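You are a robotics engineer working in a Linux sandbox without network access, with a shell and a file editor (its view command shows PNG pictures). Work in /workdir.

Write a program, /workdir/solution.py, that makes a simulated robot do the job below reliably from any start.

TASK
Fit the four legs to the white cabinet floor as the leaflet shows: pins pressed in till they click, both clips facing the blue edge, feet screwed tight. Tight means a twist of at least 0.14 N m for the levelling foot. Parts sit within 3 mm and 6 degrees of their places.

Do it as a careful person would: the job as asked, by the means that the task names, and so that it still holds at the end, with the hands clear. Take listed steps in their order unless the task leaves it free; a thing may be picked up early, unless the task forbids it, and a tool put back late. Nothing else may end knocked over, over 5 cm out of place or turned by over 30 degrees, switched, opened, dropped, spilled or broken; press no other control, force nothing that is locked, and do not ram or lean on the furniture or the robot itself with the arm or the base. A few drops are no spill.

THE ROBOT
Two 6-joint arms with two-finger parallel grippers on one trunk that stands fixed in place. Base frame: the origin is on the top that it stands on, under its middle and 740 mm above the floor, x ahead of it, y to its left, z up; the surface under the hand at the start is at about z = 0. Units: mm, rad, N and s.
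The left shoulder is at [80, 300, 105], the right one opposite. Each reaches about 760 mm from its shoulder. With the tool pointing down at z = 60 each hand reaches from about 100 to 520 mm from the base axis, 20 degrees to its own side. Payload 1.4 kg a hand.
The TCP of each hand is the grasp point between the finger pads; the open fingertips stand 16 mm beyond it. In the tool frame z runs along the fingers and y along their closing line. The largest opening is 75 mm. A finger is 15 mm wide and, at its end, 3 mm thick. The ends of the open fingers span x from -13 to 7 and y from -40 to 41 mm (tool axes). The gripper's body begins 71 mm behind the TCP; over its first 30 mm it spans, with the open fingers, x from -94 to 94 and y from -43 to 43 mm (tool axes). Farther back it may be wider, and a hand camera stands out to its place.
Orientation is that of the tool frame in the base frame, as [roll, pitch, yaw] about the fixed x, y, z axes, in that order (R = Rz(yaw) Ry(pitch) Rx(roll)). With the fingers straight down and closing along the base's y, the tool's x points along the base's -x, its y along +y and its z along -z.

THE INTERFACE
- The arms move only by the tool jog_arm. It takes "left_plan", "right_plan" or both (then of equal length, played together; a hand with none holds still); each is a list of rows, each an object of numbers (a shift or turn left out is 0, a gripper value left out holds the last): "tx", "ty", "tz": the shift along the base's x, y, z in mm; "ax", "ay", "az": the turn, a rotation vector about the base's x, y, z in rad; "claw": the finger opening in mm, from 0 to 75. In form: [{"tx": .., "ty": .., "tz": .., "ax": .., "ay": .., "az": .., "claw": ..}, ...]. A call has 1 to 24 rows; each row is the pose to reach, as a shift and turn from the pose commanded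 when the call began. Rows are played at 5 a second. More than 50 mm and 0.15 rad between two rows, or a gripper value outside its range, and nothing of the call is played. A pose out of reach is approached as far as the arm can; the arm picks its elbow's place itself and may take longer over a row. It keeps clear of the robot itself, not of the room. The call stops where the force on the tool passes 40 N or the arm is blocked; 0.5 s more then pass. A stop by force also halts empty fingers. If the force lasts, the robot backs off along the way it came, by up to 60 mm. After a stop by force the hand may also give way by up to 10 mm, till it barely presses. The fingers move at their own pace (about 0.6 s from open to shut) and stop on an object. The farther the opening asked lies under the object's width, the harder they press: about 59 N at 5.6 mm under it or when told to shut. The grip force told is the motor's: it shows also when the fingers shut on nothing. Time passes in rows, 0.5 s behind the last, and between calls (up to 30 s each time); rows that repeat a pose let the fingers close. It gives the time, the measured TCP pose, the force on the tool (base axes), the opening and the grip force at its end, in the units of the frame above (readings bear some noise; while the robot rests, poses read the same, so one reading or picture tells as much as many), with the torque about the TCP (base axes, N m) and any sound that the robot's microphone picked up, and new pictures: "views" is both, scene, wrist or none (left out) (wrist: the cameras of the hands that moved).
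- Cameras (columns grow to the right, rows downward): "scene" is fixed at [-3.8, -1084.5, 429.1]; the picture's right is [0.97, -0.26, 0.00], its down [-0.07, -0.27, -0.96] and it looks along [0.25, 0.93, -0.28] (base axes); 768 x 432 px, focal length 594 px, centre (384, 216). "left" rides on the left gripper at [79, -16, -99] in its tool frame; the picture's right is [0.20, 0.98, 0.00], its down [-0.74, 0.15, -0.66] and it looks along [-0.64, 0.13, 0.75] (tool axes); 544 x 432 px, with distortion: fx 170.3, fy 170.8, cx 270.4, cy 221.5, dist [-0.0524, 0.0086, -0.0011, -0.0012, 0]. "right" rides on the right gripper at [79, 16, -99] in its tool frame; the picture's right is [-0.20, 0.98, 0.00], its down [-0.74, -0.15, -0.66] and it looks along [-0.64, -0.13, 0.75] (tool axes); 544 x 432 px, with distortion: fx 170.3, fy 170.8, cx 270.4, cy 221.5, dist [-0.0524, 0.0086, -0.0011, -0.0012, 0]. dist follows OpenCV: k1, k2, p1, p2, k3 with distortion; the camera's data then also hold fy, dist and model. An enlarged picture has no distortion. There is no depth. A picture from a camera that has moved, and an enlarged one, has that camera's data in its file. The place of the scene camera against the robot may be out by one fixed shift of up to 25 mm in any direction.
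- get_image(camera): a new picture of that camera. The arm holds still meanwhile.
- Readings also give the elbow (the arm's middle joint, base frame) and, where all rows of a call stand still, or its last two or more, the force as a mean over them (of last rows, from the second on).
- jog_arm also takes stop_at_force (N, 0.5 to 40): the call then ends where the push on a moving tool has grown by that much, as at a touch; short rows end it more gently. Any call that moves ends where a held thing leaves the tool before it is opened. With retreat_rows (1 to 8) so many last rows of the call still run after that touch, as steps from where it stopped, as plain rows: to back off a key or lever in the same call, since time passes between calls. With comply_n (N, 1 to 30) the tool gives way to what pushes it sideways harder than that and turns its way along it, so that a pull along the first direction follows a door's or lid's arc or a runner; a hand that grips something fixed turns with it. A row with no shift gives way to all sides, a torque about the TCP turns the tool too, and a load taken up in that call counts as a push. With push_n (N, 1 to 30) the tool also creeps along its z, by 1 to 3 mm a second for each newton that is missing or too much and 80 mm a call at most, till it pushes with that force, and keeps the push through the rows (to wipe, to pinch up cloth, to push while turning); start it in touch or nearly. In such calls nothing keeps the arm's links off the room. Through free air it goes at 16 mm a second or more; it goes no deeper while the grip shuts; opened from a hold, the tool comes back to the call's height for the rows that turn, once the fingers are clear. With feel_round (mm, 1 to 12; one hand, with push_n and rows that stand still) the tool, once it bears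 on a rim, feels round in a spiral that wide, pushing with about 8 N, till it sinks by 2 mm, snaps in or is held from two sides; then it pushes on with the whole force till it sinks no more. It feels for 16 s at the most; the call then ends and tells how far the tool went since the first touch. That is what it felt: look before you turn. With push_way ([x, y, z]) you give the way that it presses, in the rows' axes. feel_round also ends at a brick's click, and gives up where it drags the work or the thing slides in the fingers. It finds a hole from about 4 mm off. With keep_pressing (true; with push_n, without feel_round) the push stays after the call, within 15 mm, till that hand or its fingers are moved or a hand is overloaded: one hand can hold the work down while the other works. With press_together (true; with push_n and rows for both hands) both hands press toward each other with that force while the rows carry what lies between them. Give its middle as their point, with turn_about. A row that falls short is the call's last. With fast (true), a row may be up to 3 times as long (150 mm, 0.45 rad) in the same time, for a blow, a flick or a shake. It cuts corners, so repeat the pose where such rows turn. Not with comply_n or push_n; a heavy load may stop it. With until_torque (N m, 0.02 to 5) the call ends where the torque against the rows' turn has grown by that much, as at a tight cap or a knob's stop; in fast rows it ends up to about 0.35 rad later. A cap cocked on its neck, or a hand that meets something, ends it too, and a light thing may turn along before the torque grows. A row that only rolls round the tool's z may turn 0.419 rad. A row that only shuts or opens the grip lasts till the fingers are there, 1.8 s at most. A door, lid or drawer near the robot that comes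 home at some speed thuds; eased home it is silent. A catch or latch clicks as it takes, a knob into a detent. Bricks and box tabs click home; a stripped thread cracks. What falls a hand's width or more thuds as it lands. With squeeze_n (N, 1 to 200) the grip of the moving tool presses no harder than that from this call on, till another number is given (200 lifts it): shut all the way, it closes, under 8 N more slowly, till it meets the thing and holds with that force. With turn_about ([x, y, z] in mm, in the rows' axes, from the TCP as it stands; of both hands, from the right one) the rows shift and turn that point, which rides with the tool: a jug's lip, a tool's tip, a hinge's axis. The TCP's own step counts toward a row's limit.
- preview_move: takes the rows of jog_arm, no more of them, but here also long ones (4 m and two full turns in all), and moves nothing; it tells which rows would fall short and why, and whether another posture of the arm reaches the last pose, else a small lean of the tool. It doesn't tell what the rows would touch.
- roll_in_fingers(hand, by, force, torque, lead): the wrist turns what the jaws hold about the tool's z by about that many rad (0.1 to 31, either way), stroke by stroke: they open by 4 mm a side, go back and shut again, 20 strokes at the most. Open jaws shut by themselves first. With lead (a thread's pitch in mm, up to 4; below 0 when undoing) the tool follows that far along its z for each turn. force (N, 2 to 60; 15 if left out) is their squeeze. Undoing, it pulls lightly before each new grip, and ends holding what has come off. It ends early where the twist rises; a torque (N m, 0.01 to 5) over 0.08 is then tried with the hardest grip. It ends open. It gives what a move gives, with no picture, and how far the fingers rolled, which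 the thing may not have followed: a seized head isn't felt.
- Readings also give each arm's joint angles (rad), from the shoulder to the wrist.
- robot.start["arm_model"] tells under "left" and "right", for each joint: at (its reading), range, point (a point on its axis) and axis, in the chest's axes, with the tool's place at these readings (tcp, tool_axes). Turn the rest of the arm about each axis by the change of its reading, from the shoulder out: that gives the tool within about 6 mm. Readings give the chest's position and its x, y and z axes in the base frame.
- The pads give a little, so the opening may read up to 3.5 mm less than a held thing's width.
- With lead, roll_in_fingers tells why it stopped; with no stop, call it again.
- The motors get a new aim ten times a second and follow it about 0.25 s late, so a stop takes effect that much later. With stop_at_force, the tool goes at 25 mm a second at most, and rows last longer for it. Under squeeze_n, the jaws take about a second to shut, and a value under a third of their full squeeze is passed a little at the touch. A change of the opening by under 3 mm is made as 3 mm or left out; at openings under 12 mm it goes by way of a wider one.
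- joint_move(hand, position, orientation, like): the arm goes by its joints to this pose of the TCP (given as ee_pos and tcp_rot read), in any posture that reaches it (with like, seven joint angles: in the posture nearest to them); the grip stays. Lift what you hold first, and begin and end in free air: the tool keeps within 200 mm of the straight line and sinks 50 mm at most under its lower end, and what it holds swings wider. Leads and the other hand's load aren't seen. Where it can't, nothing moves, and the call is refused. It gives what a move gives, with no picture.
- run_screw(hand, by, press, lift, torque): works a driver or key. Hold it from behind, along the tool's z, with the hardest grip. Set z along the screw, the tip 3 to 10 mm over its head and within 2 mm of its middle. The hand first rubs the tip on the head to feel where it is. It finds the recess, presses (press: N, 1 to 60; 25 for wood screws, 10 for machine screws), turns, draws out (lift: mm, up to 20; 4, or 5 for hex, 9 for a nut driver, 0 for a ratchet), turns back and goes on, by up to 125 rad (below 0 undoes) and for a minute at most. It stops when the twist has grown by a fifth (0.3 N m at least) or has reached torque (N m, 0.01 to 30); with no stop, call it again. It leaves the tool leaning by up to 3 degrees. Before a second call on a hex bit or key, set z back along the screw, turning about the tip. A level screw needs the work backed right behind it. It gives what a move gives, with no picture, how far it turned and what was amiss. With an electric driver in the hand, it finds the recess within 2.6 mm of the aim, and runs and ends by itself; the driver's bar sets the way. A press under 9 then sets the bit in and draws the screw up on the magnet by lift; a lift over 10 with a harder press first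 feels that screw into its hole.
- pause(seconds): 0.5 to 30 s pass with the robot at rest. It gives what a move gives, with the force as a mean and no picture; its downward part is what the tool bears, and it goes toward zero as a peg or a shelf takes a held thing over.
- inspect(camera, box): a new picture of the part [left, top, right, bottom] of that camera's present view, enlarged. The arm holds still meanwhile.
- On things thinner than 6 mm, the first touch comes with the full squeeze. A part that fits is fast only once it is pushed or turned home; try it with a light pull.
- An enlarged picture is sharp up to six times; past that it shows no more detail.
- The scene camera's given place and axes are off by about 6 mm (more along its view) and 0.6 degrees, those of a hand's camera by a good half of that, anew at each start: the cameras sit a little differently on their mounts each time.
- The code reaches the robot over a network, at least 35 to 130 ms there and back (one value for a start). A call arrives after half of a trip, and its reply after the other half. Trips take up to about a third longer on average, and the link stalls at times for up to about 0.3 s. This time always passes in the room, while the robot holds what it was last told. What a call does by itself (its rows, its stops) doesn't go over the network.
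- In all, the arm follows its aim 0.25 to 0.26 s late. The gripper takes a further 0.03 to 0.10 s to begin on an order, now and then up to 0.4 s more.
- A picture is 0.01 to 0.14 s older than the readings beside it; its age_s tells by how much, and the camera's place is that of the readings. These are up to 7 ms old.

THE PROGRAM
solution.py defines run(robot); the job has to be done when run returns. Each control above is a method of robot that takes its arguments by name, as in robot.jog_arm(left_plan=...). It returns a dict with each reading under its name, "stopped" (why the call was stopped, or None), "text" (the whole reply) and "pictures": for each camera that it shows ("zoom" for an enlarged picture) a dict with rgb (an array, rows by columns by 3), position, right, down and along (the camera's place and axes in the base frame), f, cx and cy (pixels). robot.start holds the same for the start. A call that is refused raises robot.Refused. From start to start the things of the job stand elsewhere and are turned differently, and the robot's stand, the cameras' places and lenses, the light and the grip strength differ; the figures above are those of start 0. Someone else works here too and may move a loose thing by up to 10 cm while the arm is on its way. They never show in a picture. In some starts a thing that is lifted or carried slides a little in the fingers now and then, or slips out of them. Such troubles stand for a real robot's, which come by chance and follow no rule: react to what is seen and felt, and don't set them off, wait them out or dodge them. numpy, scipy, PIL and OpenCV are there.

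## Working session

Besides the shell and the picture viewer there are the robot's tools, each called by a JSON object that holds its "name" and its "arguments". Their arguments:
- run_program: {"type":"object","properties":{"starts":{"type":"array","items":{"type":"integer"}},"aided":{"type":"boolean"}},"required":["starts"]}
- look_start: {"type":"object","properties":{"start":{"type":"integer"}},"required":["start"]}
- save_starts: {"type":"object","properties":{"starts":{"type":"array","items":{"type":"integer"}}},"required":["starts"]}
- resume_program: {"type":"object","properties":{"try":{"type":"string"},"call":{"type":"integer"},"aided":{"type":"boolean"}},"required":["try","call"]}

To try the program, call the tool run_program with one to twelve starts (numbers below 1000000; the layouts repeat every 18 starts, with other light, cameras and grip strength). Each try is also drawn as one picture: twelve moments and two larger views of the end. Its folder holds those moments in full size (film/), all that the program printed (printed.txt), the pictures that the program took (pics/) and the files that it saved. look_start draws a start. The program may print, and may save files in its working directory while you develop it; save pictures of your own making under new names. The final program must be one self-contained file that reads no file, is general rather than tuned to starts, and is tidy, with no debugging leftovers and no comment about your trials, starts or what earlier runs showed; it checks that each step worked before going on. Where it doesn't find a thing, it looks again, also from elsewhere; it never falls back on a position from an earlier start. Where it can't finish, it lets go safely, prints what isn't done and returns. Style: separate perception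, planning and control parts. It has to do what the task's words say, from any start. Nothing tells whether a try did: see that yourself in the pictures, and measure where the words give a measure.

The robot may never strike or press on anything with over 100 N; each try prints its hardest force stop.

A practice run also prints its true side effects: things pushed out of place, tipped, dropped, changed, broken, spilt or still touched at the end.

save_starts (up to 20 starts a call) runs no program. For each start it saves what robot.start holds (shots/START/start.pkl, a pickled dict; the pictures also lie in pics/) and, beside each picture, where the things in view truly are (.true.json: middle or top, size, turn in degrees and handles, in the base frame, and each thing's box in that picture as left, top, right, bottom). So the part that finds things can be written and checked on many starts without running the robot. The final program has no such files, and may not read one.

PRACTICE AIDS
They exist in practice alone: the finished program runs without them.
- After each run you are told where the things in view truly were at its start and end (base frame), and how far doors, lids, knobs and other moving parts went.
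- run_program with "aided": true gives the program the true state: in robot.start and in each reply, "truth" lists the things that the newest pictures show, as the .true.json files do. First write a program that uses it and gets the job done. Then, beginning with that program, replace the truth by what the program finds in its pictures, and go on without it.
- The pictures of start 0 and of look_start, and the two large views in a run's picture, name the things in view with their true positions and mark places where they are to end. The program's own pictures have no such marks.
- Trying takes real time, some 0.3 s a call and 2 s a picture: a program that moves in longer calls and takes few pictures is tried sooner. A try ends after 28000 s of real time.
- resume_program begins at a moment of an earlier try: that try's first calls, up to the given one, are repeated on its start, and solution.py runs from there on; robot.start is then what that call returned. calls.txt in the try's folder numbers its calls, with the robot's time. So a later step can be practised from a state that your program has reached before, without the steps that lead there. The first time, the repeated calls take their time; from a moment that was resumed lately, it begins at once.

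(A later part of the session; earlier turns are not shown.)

```bash
cd /workdir && cat src/10_geometry.py src/20_shapes.py
```

```text
"""Fit four legs to a cabinet floor: sockets, pins, tubes, toe kick clips and levelling feet."""

import copy
import itertools
from dataclasses import dataclass

import cv2
import numpy as np
from scipy.ndimage import distance_transform_edt, gaussian_filter1d
from scipy.sparse.csgraph import dijkstra
from scipy.spatial.transform import Rotation

# ======================================================================================
# Geometry
# ======================================================================================

UP = np.array([0.0, 0.0, 1.0])
TOOL_DOWN = np.diag([-1.0, 1.0, -1.0])
LEVER = 200.0  # mm per rad, to weigh turns against shifts


def turn(vector):
    return Rotation.from_rotvec(vector).as_matrix()


def turn_vector(matrix):
    return Rotation.from_matrix(matrix).as_rotvec()


def pose(rotation=np.eye(3), position=(0.0, 0.0, 0.0)):
    rotation, position = np.asarray(rotation, float), np.asarray(position, float)
    out = np.zeros(np.broadcast_shapes(rotation.shape[:-2], position.shape[:-1]) + (4, 4))
    out[..., :3, :3], out[..., :3, 3], out[..., 3, 3] = rotation, position, 1.0
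    return out


def upright(position, yaw=0.0):
    return pose(turn(np.multiply.outer(yaw, UP)), position)


def shifted(frame, shift):
    return pose(frame[..., :3, :3], frame[..., :3, 3] + np.asarray(shift, float))


def nudged(frame, step):
    """The frame shifted by step[:3] and turned about its origin by step[3:] / LEVER."""
    return pose(turn(step[3:] / LEVER) @ frame[:3, :3], frame[:3, 3] + step[:3])


def difference(a, b):
    """The step that nudges frame b onto frame a."""
    spin = turn_vector(a[..., :3, :3] @ np.swapaxes(b[..., :3, :3], -1, -2))
    return np.concatenate([a[..., :3, 3] - b[..., :3, 3], LEVER * spin], -1)


def carry(frame, points):
    return points @ np.swapaxes(frame[..., :3, :3], -1, -2) + frame[..., None, :3, 3]


def inverse(frame):
    return np.linalg.inv(frame)


def length(vectors):
    return np.linalg.norm(vectors, axis=-1)


def unit(vectors):
    return vectors / (length(vectors)[..., None] + 1e-12)


def gap_to_segment(points, start, end):
    run = end - start
    along = np.clip(((points - start) * run).sum(-1) / (run * run).sum(-1), 0, 1)
    return length(points - start - along[..., None] * run)


def orthonormal(matrix):
    u, _, v = np.linalg.svd(matrix)
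    return u @ v


def yaw_of(frame):
    return np.arctan2(frame[1, 0] - frame[0, 1], frame[0, 0] + frame[1, 1])


def tilt_of(frame):
    return np.degrees(np.arccos(np.clip(frame[2, 2], -1, 1)))


def wrapped(angle):
    return (angle + np.pi) % (2 * np.pi) - np.pi


def hand_axes(yaw, lean=0.0):
    """Fingers down, closing level; a positive lean swings the wrist toward the camera's side."""
    yaw, lean = np.broadcast_arrays(yaw, lean)
    return Rotation.from_euler("ZY", np.stack([yaw, -lean], -1)).as_matrix() @ TOOL_DOWN


def gauss_newton(residual, x, rounds, step=1e-3):
    for _ in range(rounds):
        r = residual(x)
        jacobian = np.stack([(residual(x + step * e) - r) / step for e in np.eye(len(x))], 1)
        x = x - np.linalg.lstsq(jacobian, r, rcond=None)[0]
    return x


class Kinematics:
    """One arm's chain, with the corrections that turn its readings into true poses."""

    JOINTS = [0, 1, 3, 4, 5, 6]
    # Joint offsets, sag per N m, camera mount, stand: expected values and their spread.
    EXPECTED = np.array([0, 0.5, 1.1, 0, 0, 0] + [0.1, 0, 1.9, 2.2] + [0] * 6 + [0, 0, 0, 0, -2.2, 0])
    SPREAD = np.array([2.5, 1.5, 2, 10, 8, 10] + [0.1, 0.1, 0.6, 0.6] + [2.3] * 3 + [1.1] * 3
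                      + [18, 10, 3, 0.8, 0.6, 0.4])

    def __init__(self, start, side):
        model, chest = start["arm_model"][side], np.array(start["chest position"], float)
        self.sign = 1.0 if side == "left" else -1.0
        self.home = np.array(model["at"])[self.JOINTS]
        self.limits = np.array(model["range"])[self.JOINTS]
        self.points = np.array(model["point"])[self.JOINTS] + chest
        self.axes = unit(np.array(model["axis"])[self.JOINTS])
        self.tool = pose(orthonormal(np.array(model["tool_axes"]).T), np.array(model["tcp"]) + chest)
        self.base = self.points[0, :2]
        self.cross = np.cross(self.axes[:, None], np.eye(3)).transpose(0, 2, 1)
        s = self.sign
        view = np.array([[0.204 * s, 0.979, 0], [-0.738, 0.153 * s, -0.657], [-0.643, 0.134 * s, 0.754]])
        self.nominal_mount = pose(orthonormal(view.T), [79, -16 * s, -99])
        self.set_errors(self.EXPECTED)

    def set_errors(self, errors):
        self.errors = errors
        self.mount = nudged(self.nominal_mount, errors[10:16])
        self.stand = nudged(pose(position=self.points[0]), errors[16:]) @ pose(position=-self.points[0])

    def links(self, q):
        """How each link is displaced from its place at the start, for joint angles q."""
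        angle = (np.asarray(q) - self.home)[..., None, None]
        spin = np.eye(3) + np.sin(angle) * self.cross + (1 - np.cos(angle)) * (self.cross @ self.cross)
        out = pose(spin, self.points - (spin @ self.points[..., None])[..., 0])
        for i in range(1, 6):
            out[..., i, :, :] = out[..., i - 1, :, :] @ out[..., i, :, :]
        return out

    def joint_lines(self, links):
        spin = links[..., :3, :3]
        return ((spin @ self.points[..., None])[..., 0] + links[..., :3, 3],
                (spin @ self.axes[..., None])[..., 0])

    def bent(self, q):
        """The angles that the joints truly stand at when they read q."""
        links = self.links(q)
        p, a = self.joint_lines(links)
        tcp = (links[..., 5, :, :] @ self.tool)[..., :3, 3]
        centres = np.stack([(p[..., 1, :] + p[..., 2, :]) / 2, (p[..., 2, :] + p[..., 3, :]) / 2,
                            p[..., 4, :], 0.7 * p[..., 5, :] + 0.3 * tcp], -2)
        borne = np.array([[1.4, 1, 0.45, 1], [0, 1, 0.45, 1], [0, 0, 0.45, 1], [0, 0, 0, 1]]) * 9.81e-3
        moment = borne @ centres - borne.sum(1)[:, None] * p[..., 1:5, :]
        out = q + self.errors[:6] / LEVER
        out[..., 1:5] += (np.cross(moment, -UP) * a[..., 1:5, :]).sum(-1) * self.errors[6:10] / LEVER
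        return out

    def read_pose(self, q):
        return self.links(q)[..., 5, :, :] @ self.tool

    def true_links(self, q):
        return self.stand @ self.links(self.bent(q))

    def true_pose(self, q):
        return self.true_links(q)[..., 5, :, :] @ self.tool

    def torques(self, q, force, point):
        """The joint torques (N m) that make a point of the tool push with a force."""
        links = self.true_links(q)
        p, a = self.joint_lines(links)
        return (np.cross(carry(links[..., 5, :, :] @ self.tool, point[None]) - p, force) * a).sum(-1) / 1000

    def toward(self, q, goal):
        """One Newton step of the joints toward read poses, and by how much these were missed before."""
        links = self.links(q)
        p, a = self.joint_lines(links)
        now = links[..., 5, :, :] @ self.tool
        miss = difference(goal, now)
        jac = np.concatenate([np.cross(a, now[..., None, :3, 3] - p), LEVER * a], -1)
        step = np.linalg.solve(jac @ np.swapaxes(jac, -1, -2) + np.eye(6), jac @ miss[..., None])
        return q + np.clip(step[..., 0], -0.2, 0.2), length(miss)

    def solve(self, targets):
        """Joint readings for true tool poses, and the room left to the joints' ends (rad; below 0 if out of reach)."""
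        goal = inverse(self.stand) @ np.asarray(targets).reshape(-1, 4, 4)
        q = self._closed_form(goal)
        for _ in range(3):
            q, miss = self.toward(q, goal)
        q = 2 * q - self.bent(q)
        room = np.minimum(np.minimum(q - self.limits[:, 0], self.limits[:, 1] - q).min(1), q[:, 2] - 0.4)
        shape = np.shape(targets)[:-2]
        return q.reshape(shape + (6,)), np.where(miss < 1.0, room - 0.025, -1.0).reshape(shape)

    def _closed_form(self, goal):
        """Elbow-up angles for a turret, three parallel joints and a two-axis wrist."""
        p, a = self.points, self.axes
        centre = p[5] + a[5] * ((p[4] - p[5]) @ a[5])
        motion = goal @ inverse(self.tool)
        wrist = carry(motion, centre[None])[:, 0]
        swing = wrapped(np.arctan2(*(wrist[:, :2] - self.base).T[::-1])
                        - np.arctan2(*(centre[:2] - self.base)[::-1]))
        axes = np.stack([a[1], a[4], np.cross(a[1], a[4])], 1)
        rest = axes.T @ turn(-swing[:, None] * UP) @ motion[:, :3, :3] @ axes
        pitch, side, roll = Rotation.from_matrix(rest).as_euler("XYZ").T

        def flat(point):
            return np.hypot(*(point[..., :2] - self.base).T) + 1j * point[..., 2]

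        upper, fore = flat(p[2]) - flat(p[1]), flat(p[3]) - flat(p[2])
        span = flat(wrist) - (flat(centre) - flat(p[3])) * np.exp(-1j * pitch) - flat(p[1])
        far = np.clip(np.abs(span), 60, abs(upper) + abs(fore) - 1)
        lift = np.arccos(np.clip((far ** 2 + abs(upper) ** 2 - abs(fore) ** 2) / (2 * far * abs(upper)), -1, 1))
        new_upper = abs(upper) * np.exp(1j * (np.angle(span) + lift))
        first, second = -np.angle(new_upper / upper), -np.angle((span - new_upper) / fore)
        return self.home + np.stack([swing * a[0, 2], first, second - first, pitch - second, side,
                                     roll * np.sign(axes[:, 2] @ a[5])], 1)


# ======================================================================================
# Shapes of the things and of the hand
# ======================================================================================

BOARD_HALF, BOARD_TOP, BLUE_FROM, HOLE_RADIUS = 135.0, 18.0, -124.25, 10.15
HOLES = np.array([[-85.0, -85, 0], [-85, 85, 0], [85, -85, 0], [85, 85, 0]])  # the first two at the blue edge
GREEN, WHITE, GREY, DARK, BLUE, YELLOW, OTHER = (1 << bit for bit in range(7))


def ring(radius, height, count=16):
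    angle = np.arange(count) * 2 * np.pi / count
    return np.stack([radius * np.cos(angle), radius * np.sin(angle), np.full(count, float(height))], 1)


def lattice(*lines):
    return np.array(list(itertools.product(*map(np.atleast_1d, lines))), float)


def box_corners(low, high):
    return lattice(*zip(low, high))


class Board:
    """The top of the cabinet floor; its blue edge lies toward -x."""

    patches = [(lattice((-112, 0, 120), (-120, 0, 120), BOARD_TOP), WHITE),
               (lattice(-131, np.linspace(-120, 120, 5), 14), BLUE),
               (np.vstack([lattice((-160, 165), (-80, 80), 0), lattice((-80, 80), (-160, 160), 0)]), GREEN | DARK)]
    hulls = [box_corners((-BOARD_HALF - 2, -BOARD_HALF, 0), (BOARD_HALF, BOARD_HALF, BOARD_TOP))]

    def __init__(self):
        along = np.linspace(-0.96, 0.96, 60)[:, None]
        middle, half = (BOARD_HALF + BLUE_FROM) / 2, (BOARD_HALF - BLUE_FROM) / 2
        sides = [((BLUE_FROM, 0), (0, BOARD_HALF), (-1, 0)), ((BOARD_HALF, 0), (0, BOARD_HALF), (1, 0)),
                 ((middle, BOARD_HALF), (half, 0), (0, 1)), ((middle, -BOARD_HALF), (half, 0), (0, -1))]
        points = [a + along * b for a, b, _ in sides] + [(hole + ring(HOLE_RADIUS, 0, 20))[:, :2] for hole in HOLES]
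        darker = [np.tile(n, (60, 1)) for _, _, n in sides] + [-ring(1, 0, 20)[:, :2] for _ in HOLES]
        self.points = np.c_[np.vstack(points), np.full(sum(map(len, points)), BOARD_TOP)]
        self.darker = np.c_[np.vstack(darker), np.zeros(len(self.points))]
        self.painted = (np.arange(len(self.points)) < 60) | (np.arange(len(self.points)) >= 240)

    def contours(self, eye):
        """Points on the edges that show from the eye, their tangents, and the way to the darker side."""
        shows = self.painted | (((eye - self.points) * self.darker).sum(1) < 0)
        return self.points[shows], np.cross(UP, self.darker[shows]), self.darker[shows]


class Hole:
    """One hole of the cabinet floor, about its own axis."""

    def contours(self, eye):
        out = ring(1, 0, 90)
        return out * HOLE_RADIUS + UP * BOARD_TOP, np.cross(UP, out), -out


class Leaflet:
    """The sheet that leans back behind the work, about the middle of its lower edge."""

    HALF, SLOPE = 210.0, 297.0 * np.array([np.sin(0.5), 0, np.cos(0.5)])
    patches = [(lattice(0, np.linspace(-200, 200, 6), 0) + SLOPE * 0.04, WHITE),
               (lattice(0, (-202, 202), 0) + SLOPE * 0.3, WHITE),
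               (lattice(-9, np.linspace(-190, 190, 6), 0), GREEN),
               (lattice((0, 25), (-220, 220), 0), GREEN | DARK)]
    hulls = [lattice(0, (-HALF, HALF), 0).repeat(2, 0) + np.outer([0, 1, 0, 1], SLOPE)]

    def contours(self, eye):
        along, side = np.linspace(0.03, 0.97, 40)[:, None], np.array([0, self.HALF, 0])
        points = np.vstack([side * (2 * along - 1), side + along * self.SLOPE, along * self.SLOPE - side])
        return (points, unit(np.repeat([side, self.SLOPE, self.SLOPE], 40, 0)),
                unit(np.repeat([-self.SLOPE, side, -side], 40, 0)))


class Turned:
    """A round part. Its section runs counter-clockwise in (radius, height); marks are changes of colour."""

    def __init__(self, section, marks=(), solids=(), plates=()):
        self.section = np.array(section, float)
        self.marks, self.solids, self.plates = marks, solids, plates
        self.radius, self.height = self.section.max(0)
        self.spacing = min(1.5, self.radius / 10)
        self.hulls = [np.vstack([ring(r, low), ring(r, high)]) for r, low, high in solids]
        self.hulls += [box_corners(*plate) for plate in plates]
        filled = np.zeros((int(self.height * 8) + 9, int(self.radius * 8) + 9), np.uint8)
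        cv2.fillPoly(filled, [np.round(self.section * 8 + 4).astype(np.int32)], 1)
        filled[:, :4] = filled[:, 4:5]
        self.filled = cv2.erode(filled, np.ones((3, 3), np.uint8)) > 0

    def contains(self, points):
        r = np.clip(np.hypot(points[..., 0], points[..., 1]) * 8 + 4.5, 0, self.filled.shape[1] - 1).astype(int)
        z = np.clip(points[..., 2] * 8 + 4.5, 0, self.filled.shape[0] - 1).astype(int)
        inside = self.filled[z, r]
        for low, high in self.plates:
            inside |= ((points > np.add(low, 0.2)) & (points < np.subtract(high, 0.2))).all(-1)
        return inside

    def hides(self, points, eye):
        steps = np.r_[0.6:6:0.6, 6:max(self.height, 2 * self.radius) * 1.3:1.5]
        return self.contains(points[:, None] + unit(eye - points)[:, None] * steps[:, None]).any(1)

    def contours(self, eye):
        v, spacing = self.section, self.spacing
        run = np.roll(v, -1, 0) - v
        normal = unit(np.c_[run[:, 1], -run[:, 0]])
        far, bearing = np.hypot(eye[0], eye[1]), np.arctan2(eye[1], eye[0])
        points, tangents = [], []
        for i, (r, z) in enumerate(v):
            (nr, nz), (pr, pz) = normal[i], normal[i - 1]
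            if r > 0:
                out = ring(1, 0, max(16, int(2 * np.pi * r / spacing)))
                toward = out @ eye - r
                faces, before = nr * toward + nz * (eye[2] - z) > 0, pr * toward + pz * (eye[2] - z) > 0
                keep = (faces != before) & (pr * nz - pz * nr > 0) | faces & before & (i in self.marks)
                points.append(out[keep] * r + UP * z)
                tangents.append(np.cross(UP, out[keep]))
            graze = (r - nz * (eye[2] - z) / nr) / max(far, 1e-6) if nr > 0.2 else 2
            count = int(np.hypot(*run[i]) / spacing)
            if abs(graze) < 1 and count > 1:
                line = v[i] + run[i] * ((np.arange(count) + 0.5) / count)[:, None]
                for angle in bearing + np.arccos(graze) * np.array([-1, 1]):
                    frame = np.array([[np.cos(angle), np.sin(angle), 0], UP])
                    points.append(line @ frame)
                    tangents.append(np.tile(unit(run[i]) @ frame, (count, 1)))
        for low, high in self.plates[:1]:
            self._plate_outline(np.array(low, float), np.array(high, float), eye, spacing, points, tangents)
        points, tangents = np.vstack(points), np.vstack(tangents)
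        shows = ~self.hides(points, eye)
        return points[shows], tangents[shows], np.zeros((shows.sum(), 3))

    @staticmethod
    def _plate_outline(low, high, eye, spacing, points, tangents):
        for axis, a, b in ((0, 1, 2), (1, 0, 2), (2, 0, 1)):
            for at_a, at_b in itertools.product((low, high), repeat=2):
                faces = [eye[k] < low[k] if at is low else eye[k] > high[k] for k, at in ((a, at_a), (b, at_b))]
                if faces[0] != faces[1]:
                    line = np.arange(low[axis] + spacing, high[axis] - spacing / 2, spacing)
                    edge = np.zeros((len(line), 3))
                    edge[:, axis], edge[:, a], edge[:, b] = line, at_a[a], at_b[b]
                    points.append(edge)
                    tangents.append(np.tile(np.eye(3)[axis], (len(line), 1)))


@dataclass(eq=False)
class Kind:
    """A kind of part. Heights are those of its lowest point, above the table."""
    name: str
    shape: Turned
    patches: list  # points of the standing part and around it, with the colours that they show
    holes: tuple  # the legs that get one
    width: float  # between the fingers
    hold: float  # where the pads take it, above its lowest point
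    entry: float  # as it meets the mouth that it goes into
    seat: float  # when it is home
    host: "Kind" = None
    rest: float = 0.0  # as it is laid out

    def bounds(self, margin):
        """Points around the part, a margin outside it."""
        points = np.vstack(self.shape.hulls)
        return points + margin * unit(points - UP * self.shape.height / 2)


BOARD, HOLE, LEAFLET = Board(), Hole(), Leaflet()
SOCKET = Kind(
    "socket",
    Turned([(4.3, 0), (9, 0), (10, 1), (10, 11), (28, 11), (28, 15), (27, 16), (21.6, 16), (21.6, 34.1), (20.7, 35),
            (18.3, 35), (16.5, 33.2), (16.5, 16), (6, 16), (4.3, 14.3)],
           marks=range(5, 15), solids=[(10, 0, 11), (28, 11, 16), (21.6, 16, 35)]),
    [(np.vstack([ring(19, 35, 6), ring(25, 16, 6), ring(0, 25, 1)]), DARK), (ring(35, 0, 10), GREEN | WHITE)],
    holes=(0, 1, 2, 3), width=43.2, hold=28, entry=18, seat=7)
PIN = Kind(
    "pin",
    Turned([(0, 0), (3, 0), (4, 1), (4, 14), (8, 14), (8, 28), (8.25, 29), (8.25, 42), (8, 43), (7, 44), (0, 44)],
           marks=(9,), solids=[(4, 0, 14), (8.25, 14, 44)]),
    [(lattice(0, 0, (20, 30, 40)), YELLOW), (ring(15, 40, 6), GREEN | WHITE | GREY | DARK | OTHER)],
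    holes=(0, 1, 2, 3), width=16.5, hold=38, entry=23, seat=9, host=SOCKET, rest=5)
TUBE = Kind(
    "tube",
    Turned([(12.4, 0), (15, 0), (16, 1), (16, 72.2), (16, 79), (15, 80), (13.6, 80), (12.4, 78.8), (12.4, 71.8)],
           marks=(3, 5, 6, 7, 8), solids=[(16, 0, 80)]),
    [(lattice(0, 0, (5, 25, 45, 60)), DARK), (ring(14, 79, 8), GREY), (ring(25, 0, 8), GREEN | WHITE)],
    holes=(0, 1, 2, 3), width=32, hold=58, entry=42, seat=23, host=SOCKET)
CLIP = Kind(
    "clip",
    Turned([(16.6, 0.8), (20.6, 0.8), (20.6, 13.1), (16.6, 13.1)], marks=(2, 3), solids=[(20.6, 0, 14)],
           plates=[((-30, -20.8, -0.2), (-26.3, 20.8, 13)), ((-26.3, -5.5, 0.8), (-19.5, 5.5, 13))]),
    [(ring(18.6, 12, 10), GREY | DARK), (ring(4, 0, 3), GREEN | WHITE), (ring(38, 0, 8), GREEN | WHITE)],
    holes=(0, 1), width=41.2, hold=11.5, entry=102.2, seat=41.5, host=TUBE)
FOOT = Kind(
    "foot",
    Turned([(0, 0), (10, 0), (11.5, 1.5), (11.5, 26), (24.9, 26), (24.9, 37.1), (23.9, 38.1), (20, 38.1), (20, 38.5),
            (0, 38.5)], marks=(8,), solids=[(11.5, 0, 26), (25, 26, 38.5)]),
    [(ring(15, 38.5, 6), GREY | WHITE), (ring(24, 35, 8), DARK), (ring(33, 0, 8), GREEN | WHITE)],
    holes=(0, 1, 2, 3), width=49.8, hold=31, entry=103, seat=78.7, host=TUBE)
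KINDS = (SOCKET, PIN, TUBE, CLIP, FOOT)  # in the leaflet's order

PIN_HEAD = Turned([(0, 15)] + [(8, 15)] + PIN.shape.section[5:].tolist(), marks=(5,))  # what shows of it in a hole
CLIP_FACE = 30.0  # from the ring's axis to the outside of its plate
CLIP_PLATE = [(lattice(-28, (-18, -9, 0, 9, 18), 10), GREY | DARK), (ring(29, 4, 8)[[0, 1, 2, 6, 7]], GREEN | WHITE)]
THREAD_START, THREAD_PITCH = 88.0, 3.0  # a foot's height as its thread takes, and its travel in a turn
RACK_RADIUS, RACK_TOP = 31.0, 20.0  # the pins' rack about each pin

PAD = np.array([0.0, 0.0, 8.0])  # the middle between the finger pads, in the tool frame
FINGERTIPS = np.array([0.0, 0.0, 16.0])
# A finger by its sections in the tool frame: z, rear x, front x, thickness.
FINGER = np.array([[16, -6, 7, 3], [0, -15, 7, 6], [-20, -30, 8, 12], [-40, -56, 9, 20], [-55, -94, 10, 26],
                   [-71, -94, 10, 26]], float)


def finger_sections(gap, side):
    return np.array([[(x, side * (gap / 2 + y), z) for x in (rear, front) for y in (0, thick)]
                     for z, rear, front, thick in FINGER])


def hand_hulls(gap):
    """Convex pieces of the hand as its own camera sees it, in the tool frame."""
    hulls = [box_corners((-94, -45, -101), (10, 45, -66)), box_corners((-74, -30, -170), (-14, 30, -101))]
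    for cuts in (finger_sections(gap, -1), finger_sections(gap, 1)):
        hulls += [np.vstack(pair) for pair in zip(cuts, cuts[1:])]
    return hulls


def hand_cloud(gap, sign):
    """Balls (x, y, z, radius) in the tool frame that stand for the hand's surface."""
    points = [lattice(np.linspace(-94, 10, 6), np.linspace(-45, 45, 5), -66), lattice((-94, 10), (-45, 0, 45), -101)]
    for cuts in (finger_sections(gap, -1), finger_sections(gap, 1)):
        points += [np.linspace(a, b, 4, endpoint=False).reshape(-1, 3) for a, b in zip(cuts[:4], cuts[1:5])]
        points += [cuts[4], cuts[5]]
    points = np.vstack(points)
    balls = [(85, -16 * sign, -105, 19), (60, -10 * sign, -118, 16), (30, 0, -112, 18), (-44, 0, -130, 34),
             (-44, 0, -190, 62)]
    return np.vstack([np.c_[points, np.zeros(len(points))], balls])
```

```bash
cd /workdir && cat src/30_vision.py src/40_scene.py
```

```text
# ======================================================================================
# Perception
# ======================================================================================

class View:
    """A picture of a hand's camera, with that camera's true pose."""

    def __init__(self, picture, kinematics, q):
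        self.kinematics, self.q = kinematics, q
        self.image = picture["rgb"].astype(np.float32)
        self.size = np.array(self.image.shape[1::-1])
        self.focal = np.array([picture["f"], picture.get("fy", picture["f"])])
        self.centre = np.array([picture["cx"], picture["cy"]]) - 0.5
        self.lens = np.array(picture.get("dist", np.zeros(5)), float)
        self.hidden = np.zeros(self.image.shape[:2], np.uint8)
        self.colours = None
        self.relocate()

    def relocate(self):
        """Work out the camera's pose from the arm's newest calibration."""
        self.hand = self.kinematics.true_pose(self.q)
        self.camera = self.hand @ self.kinematics.mount

    def distance(self, frame):
        return length(frame[..., :3, 3] - self.camera[:3, 3])

    def project(self, points):
        local = (points - self.camera[:3, 3]) @ self.camera[:3, :3]
        depth = np.maximum(local[..., 2], 0.3 * length(local) + 1e-6)
        x, y = local[..., 0] / depth, local[..., 1] / depth
        k1, k2, p1, p2 = self.lens[:4]
        r2 = x * x + y * y
        gain = 1 + k1 * r2 + k2 * r2 * r2
        return self.centre + self.focal * np.stack([x * gain + 2 * p1 * x * y + p2 * (r2 + 2 * x * x),
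                                                    y * gain + p1 * (r2 + 2 * y * y) + 2 * p2 * x * y], -1)

    def scale(self, point):
        """Pixels per mm at the point."""
        return self.focal[0] / max(30.0, (point - self.camera[:3, 3]) @ self.camera[:3, 2])

    def ahead(self, points):
        return unit(points - self.camera[:3, 3]) @ self.camera[:3, 2] > 0.3

    def without(self, things, margin):
        """The view less the pixels that these (frame, convex pieces) cover, and margin mm around them."""
        view = copy.copy(self)
        view.hidden = self.hidden.copy()
        for frame, hulls in things:
            for hull in hulls:
                points = carry(frame, hull)
                points = ((points[:, None] + points) / 2).reshape(-1, 3) if len(hull) <= 8 else points
                if self.ahead(points).any():
                    outline = cv2.convexHull(np.round(self.project(points)).astype(np.int32))
                    cv2.fillPoly(view.hidden, [outline], 1)
                    cv2.polylines(view.hidden, [outline], True, 1, 1 + int(2 * margin * self.scale(points.mean(0))))
        return view

    def shows(self, pixels, border=4):
        inside = ((pixels > border) & (pixels < self.size - 1 - border)).all(-1)
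        return inside & (self.at(self.hidden, pixels) == 0)

    def at(self, layer, pixels):
        index = np.clip(pixels + 0.5, 0, self.size - 1).astype(int)
        return layer[index[..., 1], index[..., 0]]

    def outline(self, shape, frame):
        """The shape's edges that should show: points in its frame, pixels, normals, and whether these point to dark."""
        points, tangents, darker = shape.contours(carry(inverse(frame), self.camera[None, :3, 3])[0])
        pixels = self.project(carry(frame, points))
        run = unit(self.project(carry(frame, points + 0.1 * tangents)) - pixels)
        normals = np.c_[-run[:, 1], run[:, 0]]
        sign = np.sign(((self.project(carry(frame, points + 0.1 * darker)) - pixels) * normals).sum(1))
        normals[sign < 0] *= -1
        keep = self.shows(pixels)
        return points[keep], pixels[keep], normals[keep], sign[keep] != 0

    def edges(self, pixels, normals, signed, reach):
        """How far along each normal the best edge lies, and how distinct it is (0 to 1)."""
        steps = np.arange(-reach - 2.5, reach + 2.51, 0.5)
        colours = 0
        for aside in (-1, 0, 1):
            grid = (pixels + aside * normals[:, ::-1] * [-1, 1])[:, None] + steps[:, None] * normals[:, None]
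            colours = colours + cv2.remap(self.image, grid.astype(np.float32), None, cv2.INTER_LINEAR,
                                          borderMode=cv2.BORDER_REPLICATE) / 3
        slope = 2 * gaussian_filter1d(colours, 1.5, axis=1, order=1)[:, 4:-4]
        strength = np.where(signed[:, None], np.maximum(-slope[..., 0], 0), np.sqrt((slope ** 2).mean(-1)))
        before, middle, after = strength[:, :-2], strength[:, 1:-1], strength[:, 2:]
        contrast = middle / (colours.mean(-1)[:, 5:-5] + 30)
        peaks = contrast * ((middle >= before) & (middle > after))
        best = (np.sqrt(peaks) * np.exp(-0.5 * (steps[5:-5] / reach) ** 2)).argmax(1)
        row = np.arange(len(best))
        a, b, c = before[row, best], middle[row, best], after[row, best]
        offset = steps[5:-5][best] + np.clip(0.25 * (a - c) / np.minimum(a - 2 * b + c, -1e-6), -0.5, 0.5)
        return offset, np.clip((peaks[row, best] - 0.02) / 0.08, 0, 1)

    def scores(self, shape, frame, candidates, blur):
        """How well the shape's outline lies on edges (0 to 1) for poses near the frame; blur is in mm."""
        points, _, normals, _ = self.outline(shape, frame)
        if len(points) < 12:
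            return np.zeros(len(candidates))
        width = max(1.0, blur * self.scale(frame[:3, 3]))
        smooth = cv2.GaussianBlur(np.log(self.image + 30), None, width)
        slopes = np.stack([cv2.Sobel(smooth, -1, 1, 0), cv2.Sobel(smooth, -1, 0, 1)], -1) * width / 8
        slopes[self.hidden > 0] = 0
        tensor = np.einsum("...ca,...cb->...ab", slopes, slopes) / 3
        every = max(1, len(points) // 120)
        seen, normals = self.at(tensor, self.project(carry(candidates, points[::every]))), normals[::every]
        across = np.einsum("...pab,pa,pb->...p", seen, normals, normals)
        along = np.maximum(seen[..., 0, 0] + seen[..., 1, 1] - across, 0)
        return np.sqrt(np.clip((np.sqrt(np.abs(across)) - np.sqrt(along)) / 0.15, 0, 1)).mean(-1)


class Fit:
    """A shape's pose, fitted to the edges of some views. spread: its prior root covariance, as steps of nudged()."""

    def __init__(self, shape, views, prior, spread, start=None, reaches=(4, 3, 2, 1.5, 1.5)):
        self.frame = prior if start is None else start
        stiffness = np.linalg.inv(spread @ spread.T)
        self.support, self.count, self.information = 0.0, 0, np.zeros((6, 6))
        for reach in reaches:
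            found = [self._matches(shape, view, reach) for view in views]
            jac, miss, weight = (np.concatenate(column) for column in zip(*found))
            if len(miss) < 12:
                self.support, self.count = 0.0, 0
                break
            step, off, width = np.zeros(6), difference(self.frame, prior), max(0.45, reach / 4)
            for _ in range(4):
                trust = weight / (1 + ((miss - jac @ step) / width) ** 2) ** 1.5
                self.information = (jac.T * trust) @ jac / (1.5 * width) ** 2
                step = np.linalg.solve(self.information + stiffness,
                                       (jac.T * trust) @ miss / (1.5 * width) ** 2 - stiffness @ off)
            self.frame = nudged(self.frame, step)
            agree = np.minimum(1, 2 * weight) * (np.abs(miss - jac @ step) < 0.8)
            self.support, self.count = agree.mean(), agree.sum()
        self.doubt = np.sqrt(np.diag(np.linalg.inv(self.information + stiffness)))

    def _matches(self, shape, view, reach):
        points, pixels, normals, signed = view.outline(shape, self.frame)
        if not len(points):
            return np.zeros((0, 6)), np.zeros(0), np.zeros(0)
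        miss, weight = view.edges(pixels, normals, signed, reach)
        moved = np.stack([view.project(carry(nudged(self.frame, 0.01 * e), points)) for e in np.eye(6)], -1)
        return ((moved - pixels[..., None]) * normals[..., None]).sum(1) / 0.01, miss, weight


def spread(shift, tilt, yaw=0.01, axes=np.eye(3)):
    """Root covariance of a pose: mm along the axes, degrees about the first two and about the third."""
    out = np.zeros((6, 6))
    out[:3, :3] = axes * shift
    out[3:, 3:] = axes * np.radians(np.r_[np.broadcast_to(tilt, 2), yaw]) * LEVER
    return out


def around(frame, ways, step=0.8):
    """The poses on a grid about the frame; each of the ways is a step of nudged() that reaches to the grid's end."""
    lines = [np.linspace(-1, 1, 1 + 2 * int(np.ceil(length(way[:3]) / step + length(way[3:]) / 6)))
             for way in ways]
    steps = np.stack(np.meshgrid(*lines), -1).reshape(-1, len(ways)) @ np.array(ways)
    return pose(turn(steps[:, 3:] / LEVER) @ frame[:3, :3], frame[:3, 3] + steps[:, :3])


def locate(shape, view, prior, doubt, ways, tries=3):
    """The best of several fits, begun at the likeliest poses of a grid about the prior."""
    candidates = around(prior, ways)
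    scores, fits = view.scores(shape, prior, candidates, 0.45), []
    for _ in range(tries):
        start = candidates[scores.argmax()]
        fits.append(Fit(shape, [view], prior, doubt, start))
        scores[length(difference(candidates, start) * [1, 1, 1, 0.2, 0.2, 0.2]) < 1.3] = -1
    return max(fits, key=lambda fit: fit.count)


def colour_classes(image):
    """What each pixel of a wide picture looks like; the grey gripper at its lower edge gives the white balance."""
    light = np.log(cv2.GaussianBlur(image, None, 0.7) + 4)
    tint = np.stack([light[..., 1] - light[..., 0], light[..., 1] - light[..., 2]], -1)
    rows, columns = image.shape[:2]
    tint -= np.median(tint[-rows // 8:, columns * 4 // 9:columns * 5 // 9].reshape(-1, 2), 0)
    cool, warm, light = tint[..., 0], tint[..., 1], light.mean(-1)
    green = (cool > 0.06) & (warm > 0.04) & (warm < 0.45)
    light -= np.percentile(light[green], 60) if green.sum() > 2000 else np.median(light)
    plain = (np.abs(cool) < 0.16) & (np.abs(warm) < 0.25)
    return np.select([(warm > 0.85) & (cool > -0.35), (cool > 0.2) & (warm < 0), green & (light > -0.85),
                      light < -0.55, plain & (light > 0.25), plain],
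                     [YELLOW, BLUE, GREEN, DARK, WHITE, GREY], OTHER).astype(np.uint8)


def likeness(views, patches, frames):
    """How well the colours seen agree with a thing's patches (0 to 1), for each of the frames."""
    if len(frames) > 4000:
        return np.concatenate([likeness(views, patches, half) for half in np.array_split(frames, 2)])
    total = np.ones(len(frames))
    for points, colours in patches:
        agree, seen, points = 0.0, 0.0, carry(frames, points)
        for view in views:
            pixels = view.project(points)
            shows = view.shows(pixels, 1)
            agree = agree + (shows & (view.at(view.colours, pixels) & colours > 0)).mean(-1)
            seen = seen + shows.mean(-1)
        total *= agree / (seen + 0.15)
    return total ** (1 / len(patches))


def likeliest(views, patches, frames):
    scores = likeness(views, patches, frames)
    return frames[scores.argmax()], scores.max()


def table_grid(low, high, step, yaws=0.0):
    grid = lattice(np.arange(low[0], high[0] + 0.1, step), np.arange(low[1], high[1] + 0.1, step), yaws)
    return upright(grid * [1, 1, 0], grid[:, 2])


def find_board(view, near=None):
    """The cabinet floor in one wide picture, sought all over the table unless it is known to be near a pose."""
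    reaches = (12, 8, 5, 3, 2, 2)
    if near is None:
        eye, reaches = view.camera[:2, 3], (25, 17) + reaches
        near, score = likeliest([view], BOARD.patches, table_grid(eye - 480, eye + 480, 24, np.arange(24) * np.pi / 12))
        if score < 0.4:
            return None
        frames = near @ table_grid((-24, -24), (24, 24), 6, np.radians(np.arange(-9, 10, 3)))
        near = likeliest([view], BOARD.patches, frames)[0]
    fit = Fit(BOARD, [view], near, spread(25, 4, 5), reaches=reaches)
    return fit if fit.support > 0.7 and fit.count > 90 and fit.doubt.max() < 2.5 else None


def find_leaflet(views, board):
    """The leaflet, which faces the robot from behind the floor."""
    frames = upright(board[:3, 3]) @ table_grid((140, -240), (300, 240), 12, np.radians(np.arange(-20, 21, 4)))
    best = likeliest(views, LEAFLET.patches, frames)[0]
    frames = best @ table_grid((-12, -20), (12, 20), 4, np.radians(np.arange(-4, 5)))
    best = likeliest(views, LEAFLET.patches, frames)[0]
    return Fit(LEAFLET, views, best, spread([5, 5, 0.1], [0.01, 1], 1.5, best[:3, :3]), reaches=(4, 3, 2)).frame


def find_standing(kind, view, near, reach):
    """A part that stands within reach mm of a pose."""
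    turns = [np.r_[0, 0, 0, UP * LEVER * 0.2]] if kind is CLIP else []
    return locate(PIN_HEAD if kind is PIN else kind.shape, view, near,
                  spread([reach, reach, 1.5], 0.5, 8 if turns else 0.01), list(np.eye(6)[:2] * reach) + turns)


def find_on_leg(kind, view, near):
    """A part on a leg's axis, at about the height of a pose."""
    turns = [np.r_[0, 0, 0, UP * LEVER * 0.25]] if kind is CLIP else []
    return locate(PIN_HEAD if kind is PIN else kind.shape, view, near, spread([1, 1, 8], 1, 10 if turns else 0.01),
                  list(np.eye(6)[:3] * [[1.5], [1.5], [8]]) + turns)


def find_held(kind, view, grip, reach):
    """A part between the fingers, within reach mm of where grip (its pose in the tool frame) has it."""
    axes = view.hand[:3, :3]
    ways = [np.r_[axis * far, 0, 0, 0] for axis, far in zip(axes.T, (reach, 1.5, reach))]
    doubt = spread([reach, 1.5, reach], 1, 3 if kind is CLIP else 0.01, (view.hand @ grip)[:3, :3])
    doubt[:3, :3] = axes * [reach, 1.5, reach]
    doubt = np.c_[doubt, np.r_[0, 0, 0, axes[:, 1] * np.radians(reach / 2) * LEVER]]
    return locate(kind.shape, view, view.hand @ grip, doubt, ways)


def sighting(view, fit):
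    """A fit of the floor as evidence on the arm: its pose in the camera, and a weight for steps away from it."""
    lever = np.eye(6)
    lever[:3, 3:] = np.cross(fit.frame[:3, 3] - view.camera[:3, 3], np.eye(3)) / LEVER
    covariance = np.linalg.inv(fit.information + 1e-4 * np.eye(6)) + 0.4 ** 2 * lever @ lever.T
    return view.q, inverse(view.camera) @ fit.frame, np.linalg.inv(np.linalg.cholesky(covariance))


def calibrate(kinematics, sightings, board, board_known):
    """Fit the arm's errors to its sightings of the floor. Returns the floor's pose and the worst misfit."""
    q, seen, weights = map(np.array, zip(*sightings))
    count = len(kinematics.errors)

    def placed(x):
        return upright([x[-3], x[-2], 0], x[-1] / LEVER)

    def residual(x):
        kinematics.set_errors(x[:count])
        miss = difference(kinematics.true_pose(q) @ kinematics.mount @ seen, placed(x))
        return np.r_[(weights @ miss[..., None]).ravel(), (x[:count] - kinematics.EXPECTED) / kinematics.SPREAD,
                     (x[count:] - first[count:]) * (10.0 if board_known else 1e-3)]

    first = np.r_[kinematics.errors, board[:2, 3], yaw_of(board) * LEVER]
    best = gauss_newton(residual, first, 4)
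    return placed(best), np.abs(residual(best)[:6 * len(q)]).max()


@dataclass(eq=False)
class Part:
    kind: Kind
    frame: np.ndarray

    @property
    def place(self):
        return self.frame[:3, 3]

    @property
    def solid(self):
        return self.frame, self.kind.shape.hulls


class Ground:
    """The table from above: where it was seen bare, and where something stands that isn't known."""

    LOW, CELL, SIZE = np.array([-200.0, -900.0]), 4.0, (250, 450)
    POINTS = lattice(LOW[0] + CELL * np.arange(SIZE[0]), LOW[1] + CELL * np.arange(SIZE[1]), 0)

    def __init__(self, views):
        bare, seen = np.zeros((2, len(self.POINTS)), bool)
        for view in views:
            pixels = view.project(self.POINTS)
            shows = view.shows(pixels, 1) & view.ahead(self.POINTS)
            seen |= shows
            bare |= shows & (view.at(view.colours, pixels) == GREEN)
        self.bare = bare.reshape(self.SIZE)
        strange = cv2.morphologyEx((seen & ~bare).reshape(self.SIZE).astype(np.uint8), cv2.MORPH_OPEN, np.ones((4, 4)))
        self.depth = self.CELL * (distance_transform_edt(strange) - distance_transform_edt(1 - strange))

    def at(self, layer, points):
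        index = np.clip((points[..., :2] - self.LOW) / self.CELL + 0.5, 0, np.subtract(self.SIZE, 1)).astype(int)
        return layer[index[..., 0], index[..., 1]]


class Scene:
    """What is known of the things on the table."""

    TALLEST = 80.0  # of what lies about, apart from leaflets

    def __init__(self, bases):
        self.bases = bases
        self.board = self.leaflet = self.ground = None
        self.loose, self.racks = [], []
        self.fitted = [{} for _ in HOLES]  # for each leg, the height of each kind of part on it

    def on_leg(self, hole, height):
        return self.board @ pose(position=HOLES[hole] + UP * height)

    def leg(self, hole):
        return [Part(kind, self.on_leg(hole, height)) for kind, height in self.fitted[hole].items()]

    def parts(self, but_leg=None):
        return self.loose + [part for hole in range(len(HOLES)) if hole != but_leg for part in self.leg(hole)]

    def open_holes(self, kind):
        return [hole for hole in kind.holes if kind not in self.fitted[hole]]

    def lacking(self, kind):
        return len(self.open_holes(kind)) - sum(part.kind is kind for part in self.loose)

    def add(self, part):
        self.loose.append(part)
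        if part.kind is PIN:
            self.racks.append(part.place * [1, 1, 0])

    def over_board(self, points):
        return (np.abs(carry(inverse(self.board), points)[:, :2]) < BOARD_HALF).all(1)

    def fixtures(self):
        """The known things besides the floor and the parts, as (frame, convex pieces)."""
        plate, rack = box_corners((-38, -102, 0), (38, 102, 15)), np.vstack([ring(RACK_RADIUS, z) for z in (0, RACK_TOP)])
        return ([(self.leaflet, LEAFLET.hulls)] + [(upright([*base, 0]), [plate]) for base in self.bases]
                + [(upright(place), [rack]) for place in self.racks])

    def map_ground(self, views):
        known = self.fixtures() + [(self.board, BOARD.hulls)] + [part.solid for part in self.parts()]
        self.ground = Ground([view.without(known, 6) for view in views])

    def unhidden(self, view, frame, but=None, but_leg=None):
        """The view less the parts that stand nearer to the camera than the frame."""
        def far(place):
            return length(place[:2] - view.camera[:2, 3])

        return view.without([part.solid for part in self.parts(but_leg)
                             if part is not but and far(part.place) < far(frame[:3, 3])], 2)

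    def has_room(self, part):
        return all(length(part.place[:2] - other.place[:2]) > 0.9 * (part.kind.shape.radius + other.kind.shape.radius)
                   for other in self.parts())

    def in_plain_view(self, view, part, within):
        clear = self.unhidden(view, part.frame, but=part)
        return view.distance(part.frame) < within and clear.shows(clear.project(carry(part.frame, part.kind.bounds(2))), 15).all()

    def looks_right(self, view, part):
        frames = part.frame @ table_grid((-4, -4), (4, 4), 2)
        return likeliest([self.unhidden(view, part.frame, but=part)], part.kind.patches, frames)[1] > 0.6

    def proposals(self, views, kind):
        """Places where the colours hint at one more part of a kind, as (score, frame), the likeliest first."""
        views = [view.without([part.solid for part in self.parts()], 1.5) for view in views]
        ground = Ground(views)
        points = Ground.POINTS[length(Ground.POINTS - self.board[:3, 3]) < 470]
        on_board = self.over_board(points)
        clear = ground.bare | self.over_board(Ground.POINTS).reshape(Ground.SIZE)
        roomy = ground.at(cv2.blur(clear.astype(np.float32), (27, 27)), points)
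        near_something = ground.at(cv2.erode(ground.bare.astype(np.uint8), np.ones((11, 11))), points) == 0
        keep = (roomy > 0.3) & near_something
        for part in self.parts():
            keep &= length(points[:, :2] - part.place[:2]) > 0.9 * (part.kind.shape.radius + kind.shape.radius)
        frames = upright(points[keep] + np.outer(np.where(on_board[keep], BOARD_TOP, kind.rest), UP))
        scores = likeness(views, kind.patches, frames) * np.minimum(1, 0.4 + roomy[keep])
        scores -= np.maximum(0, length(points[keep] - self.board[:3, 3]) - 330) / 700
        found = []
        while len(frames) and scores.max() > 0.4 and len(found) < 8:
            found.append((scores.max(), frames[scores.argmax()]))
            scores[length(frames[:, :2, 3] - found[-1][1][:2, 3]) < 1.5 * kind.shape.radius + 8] = 0
        return found
```

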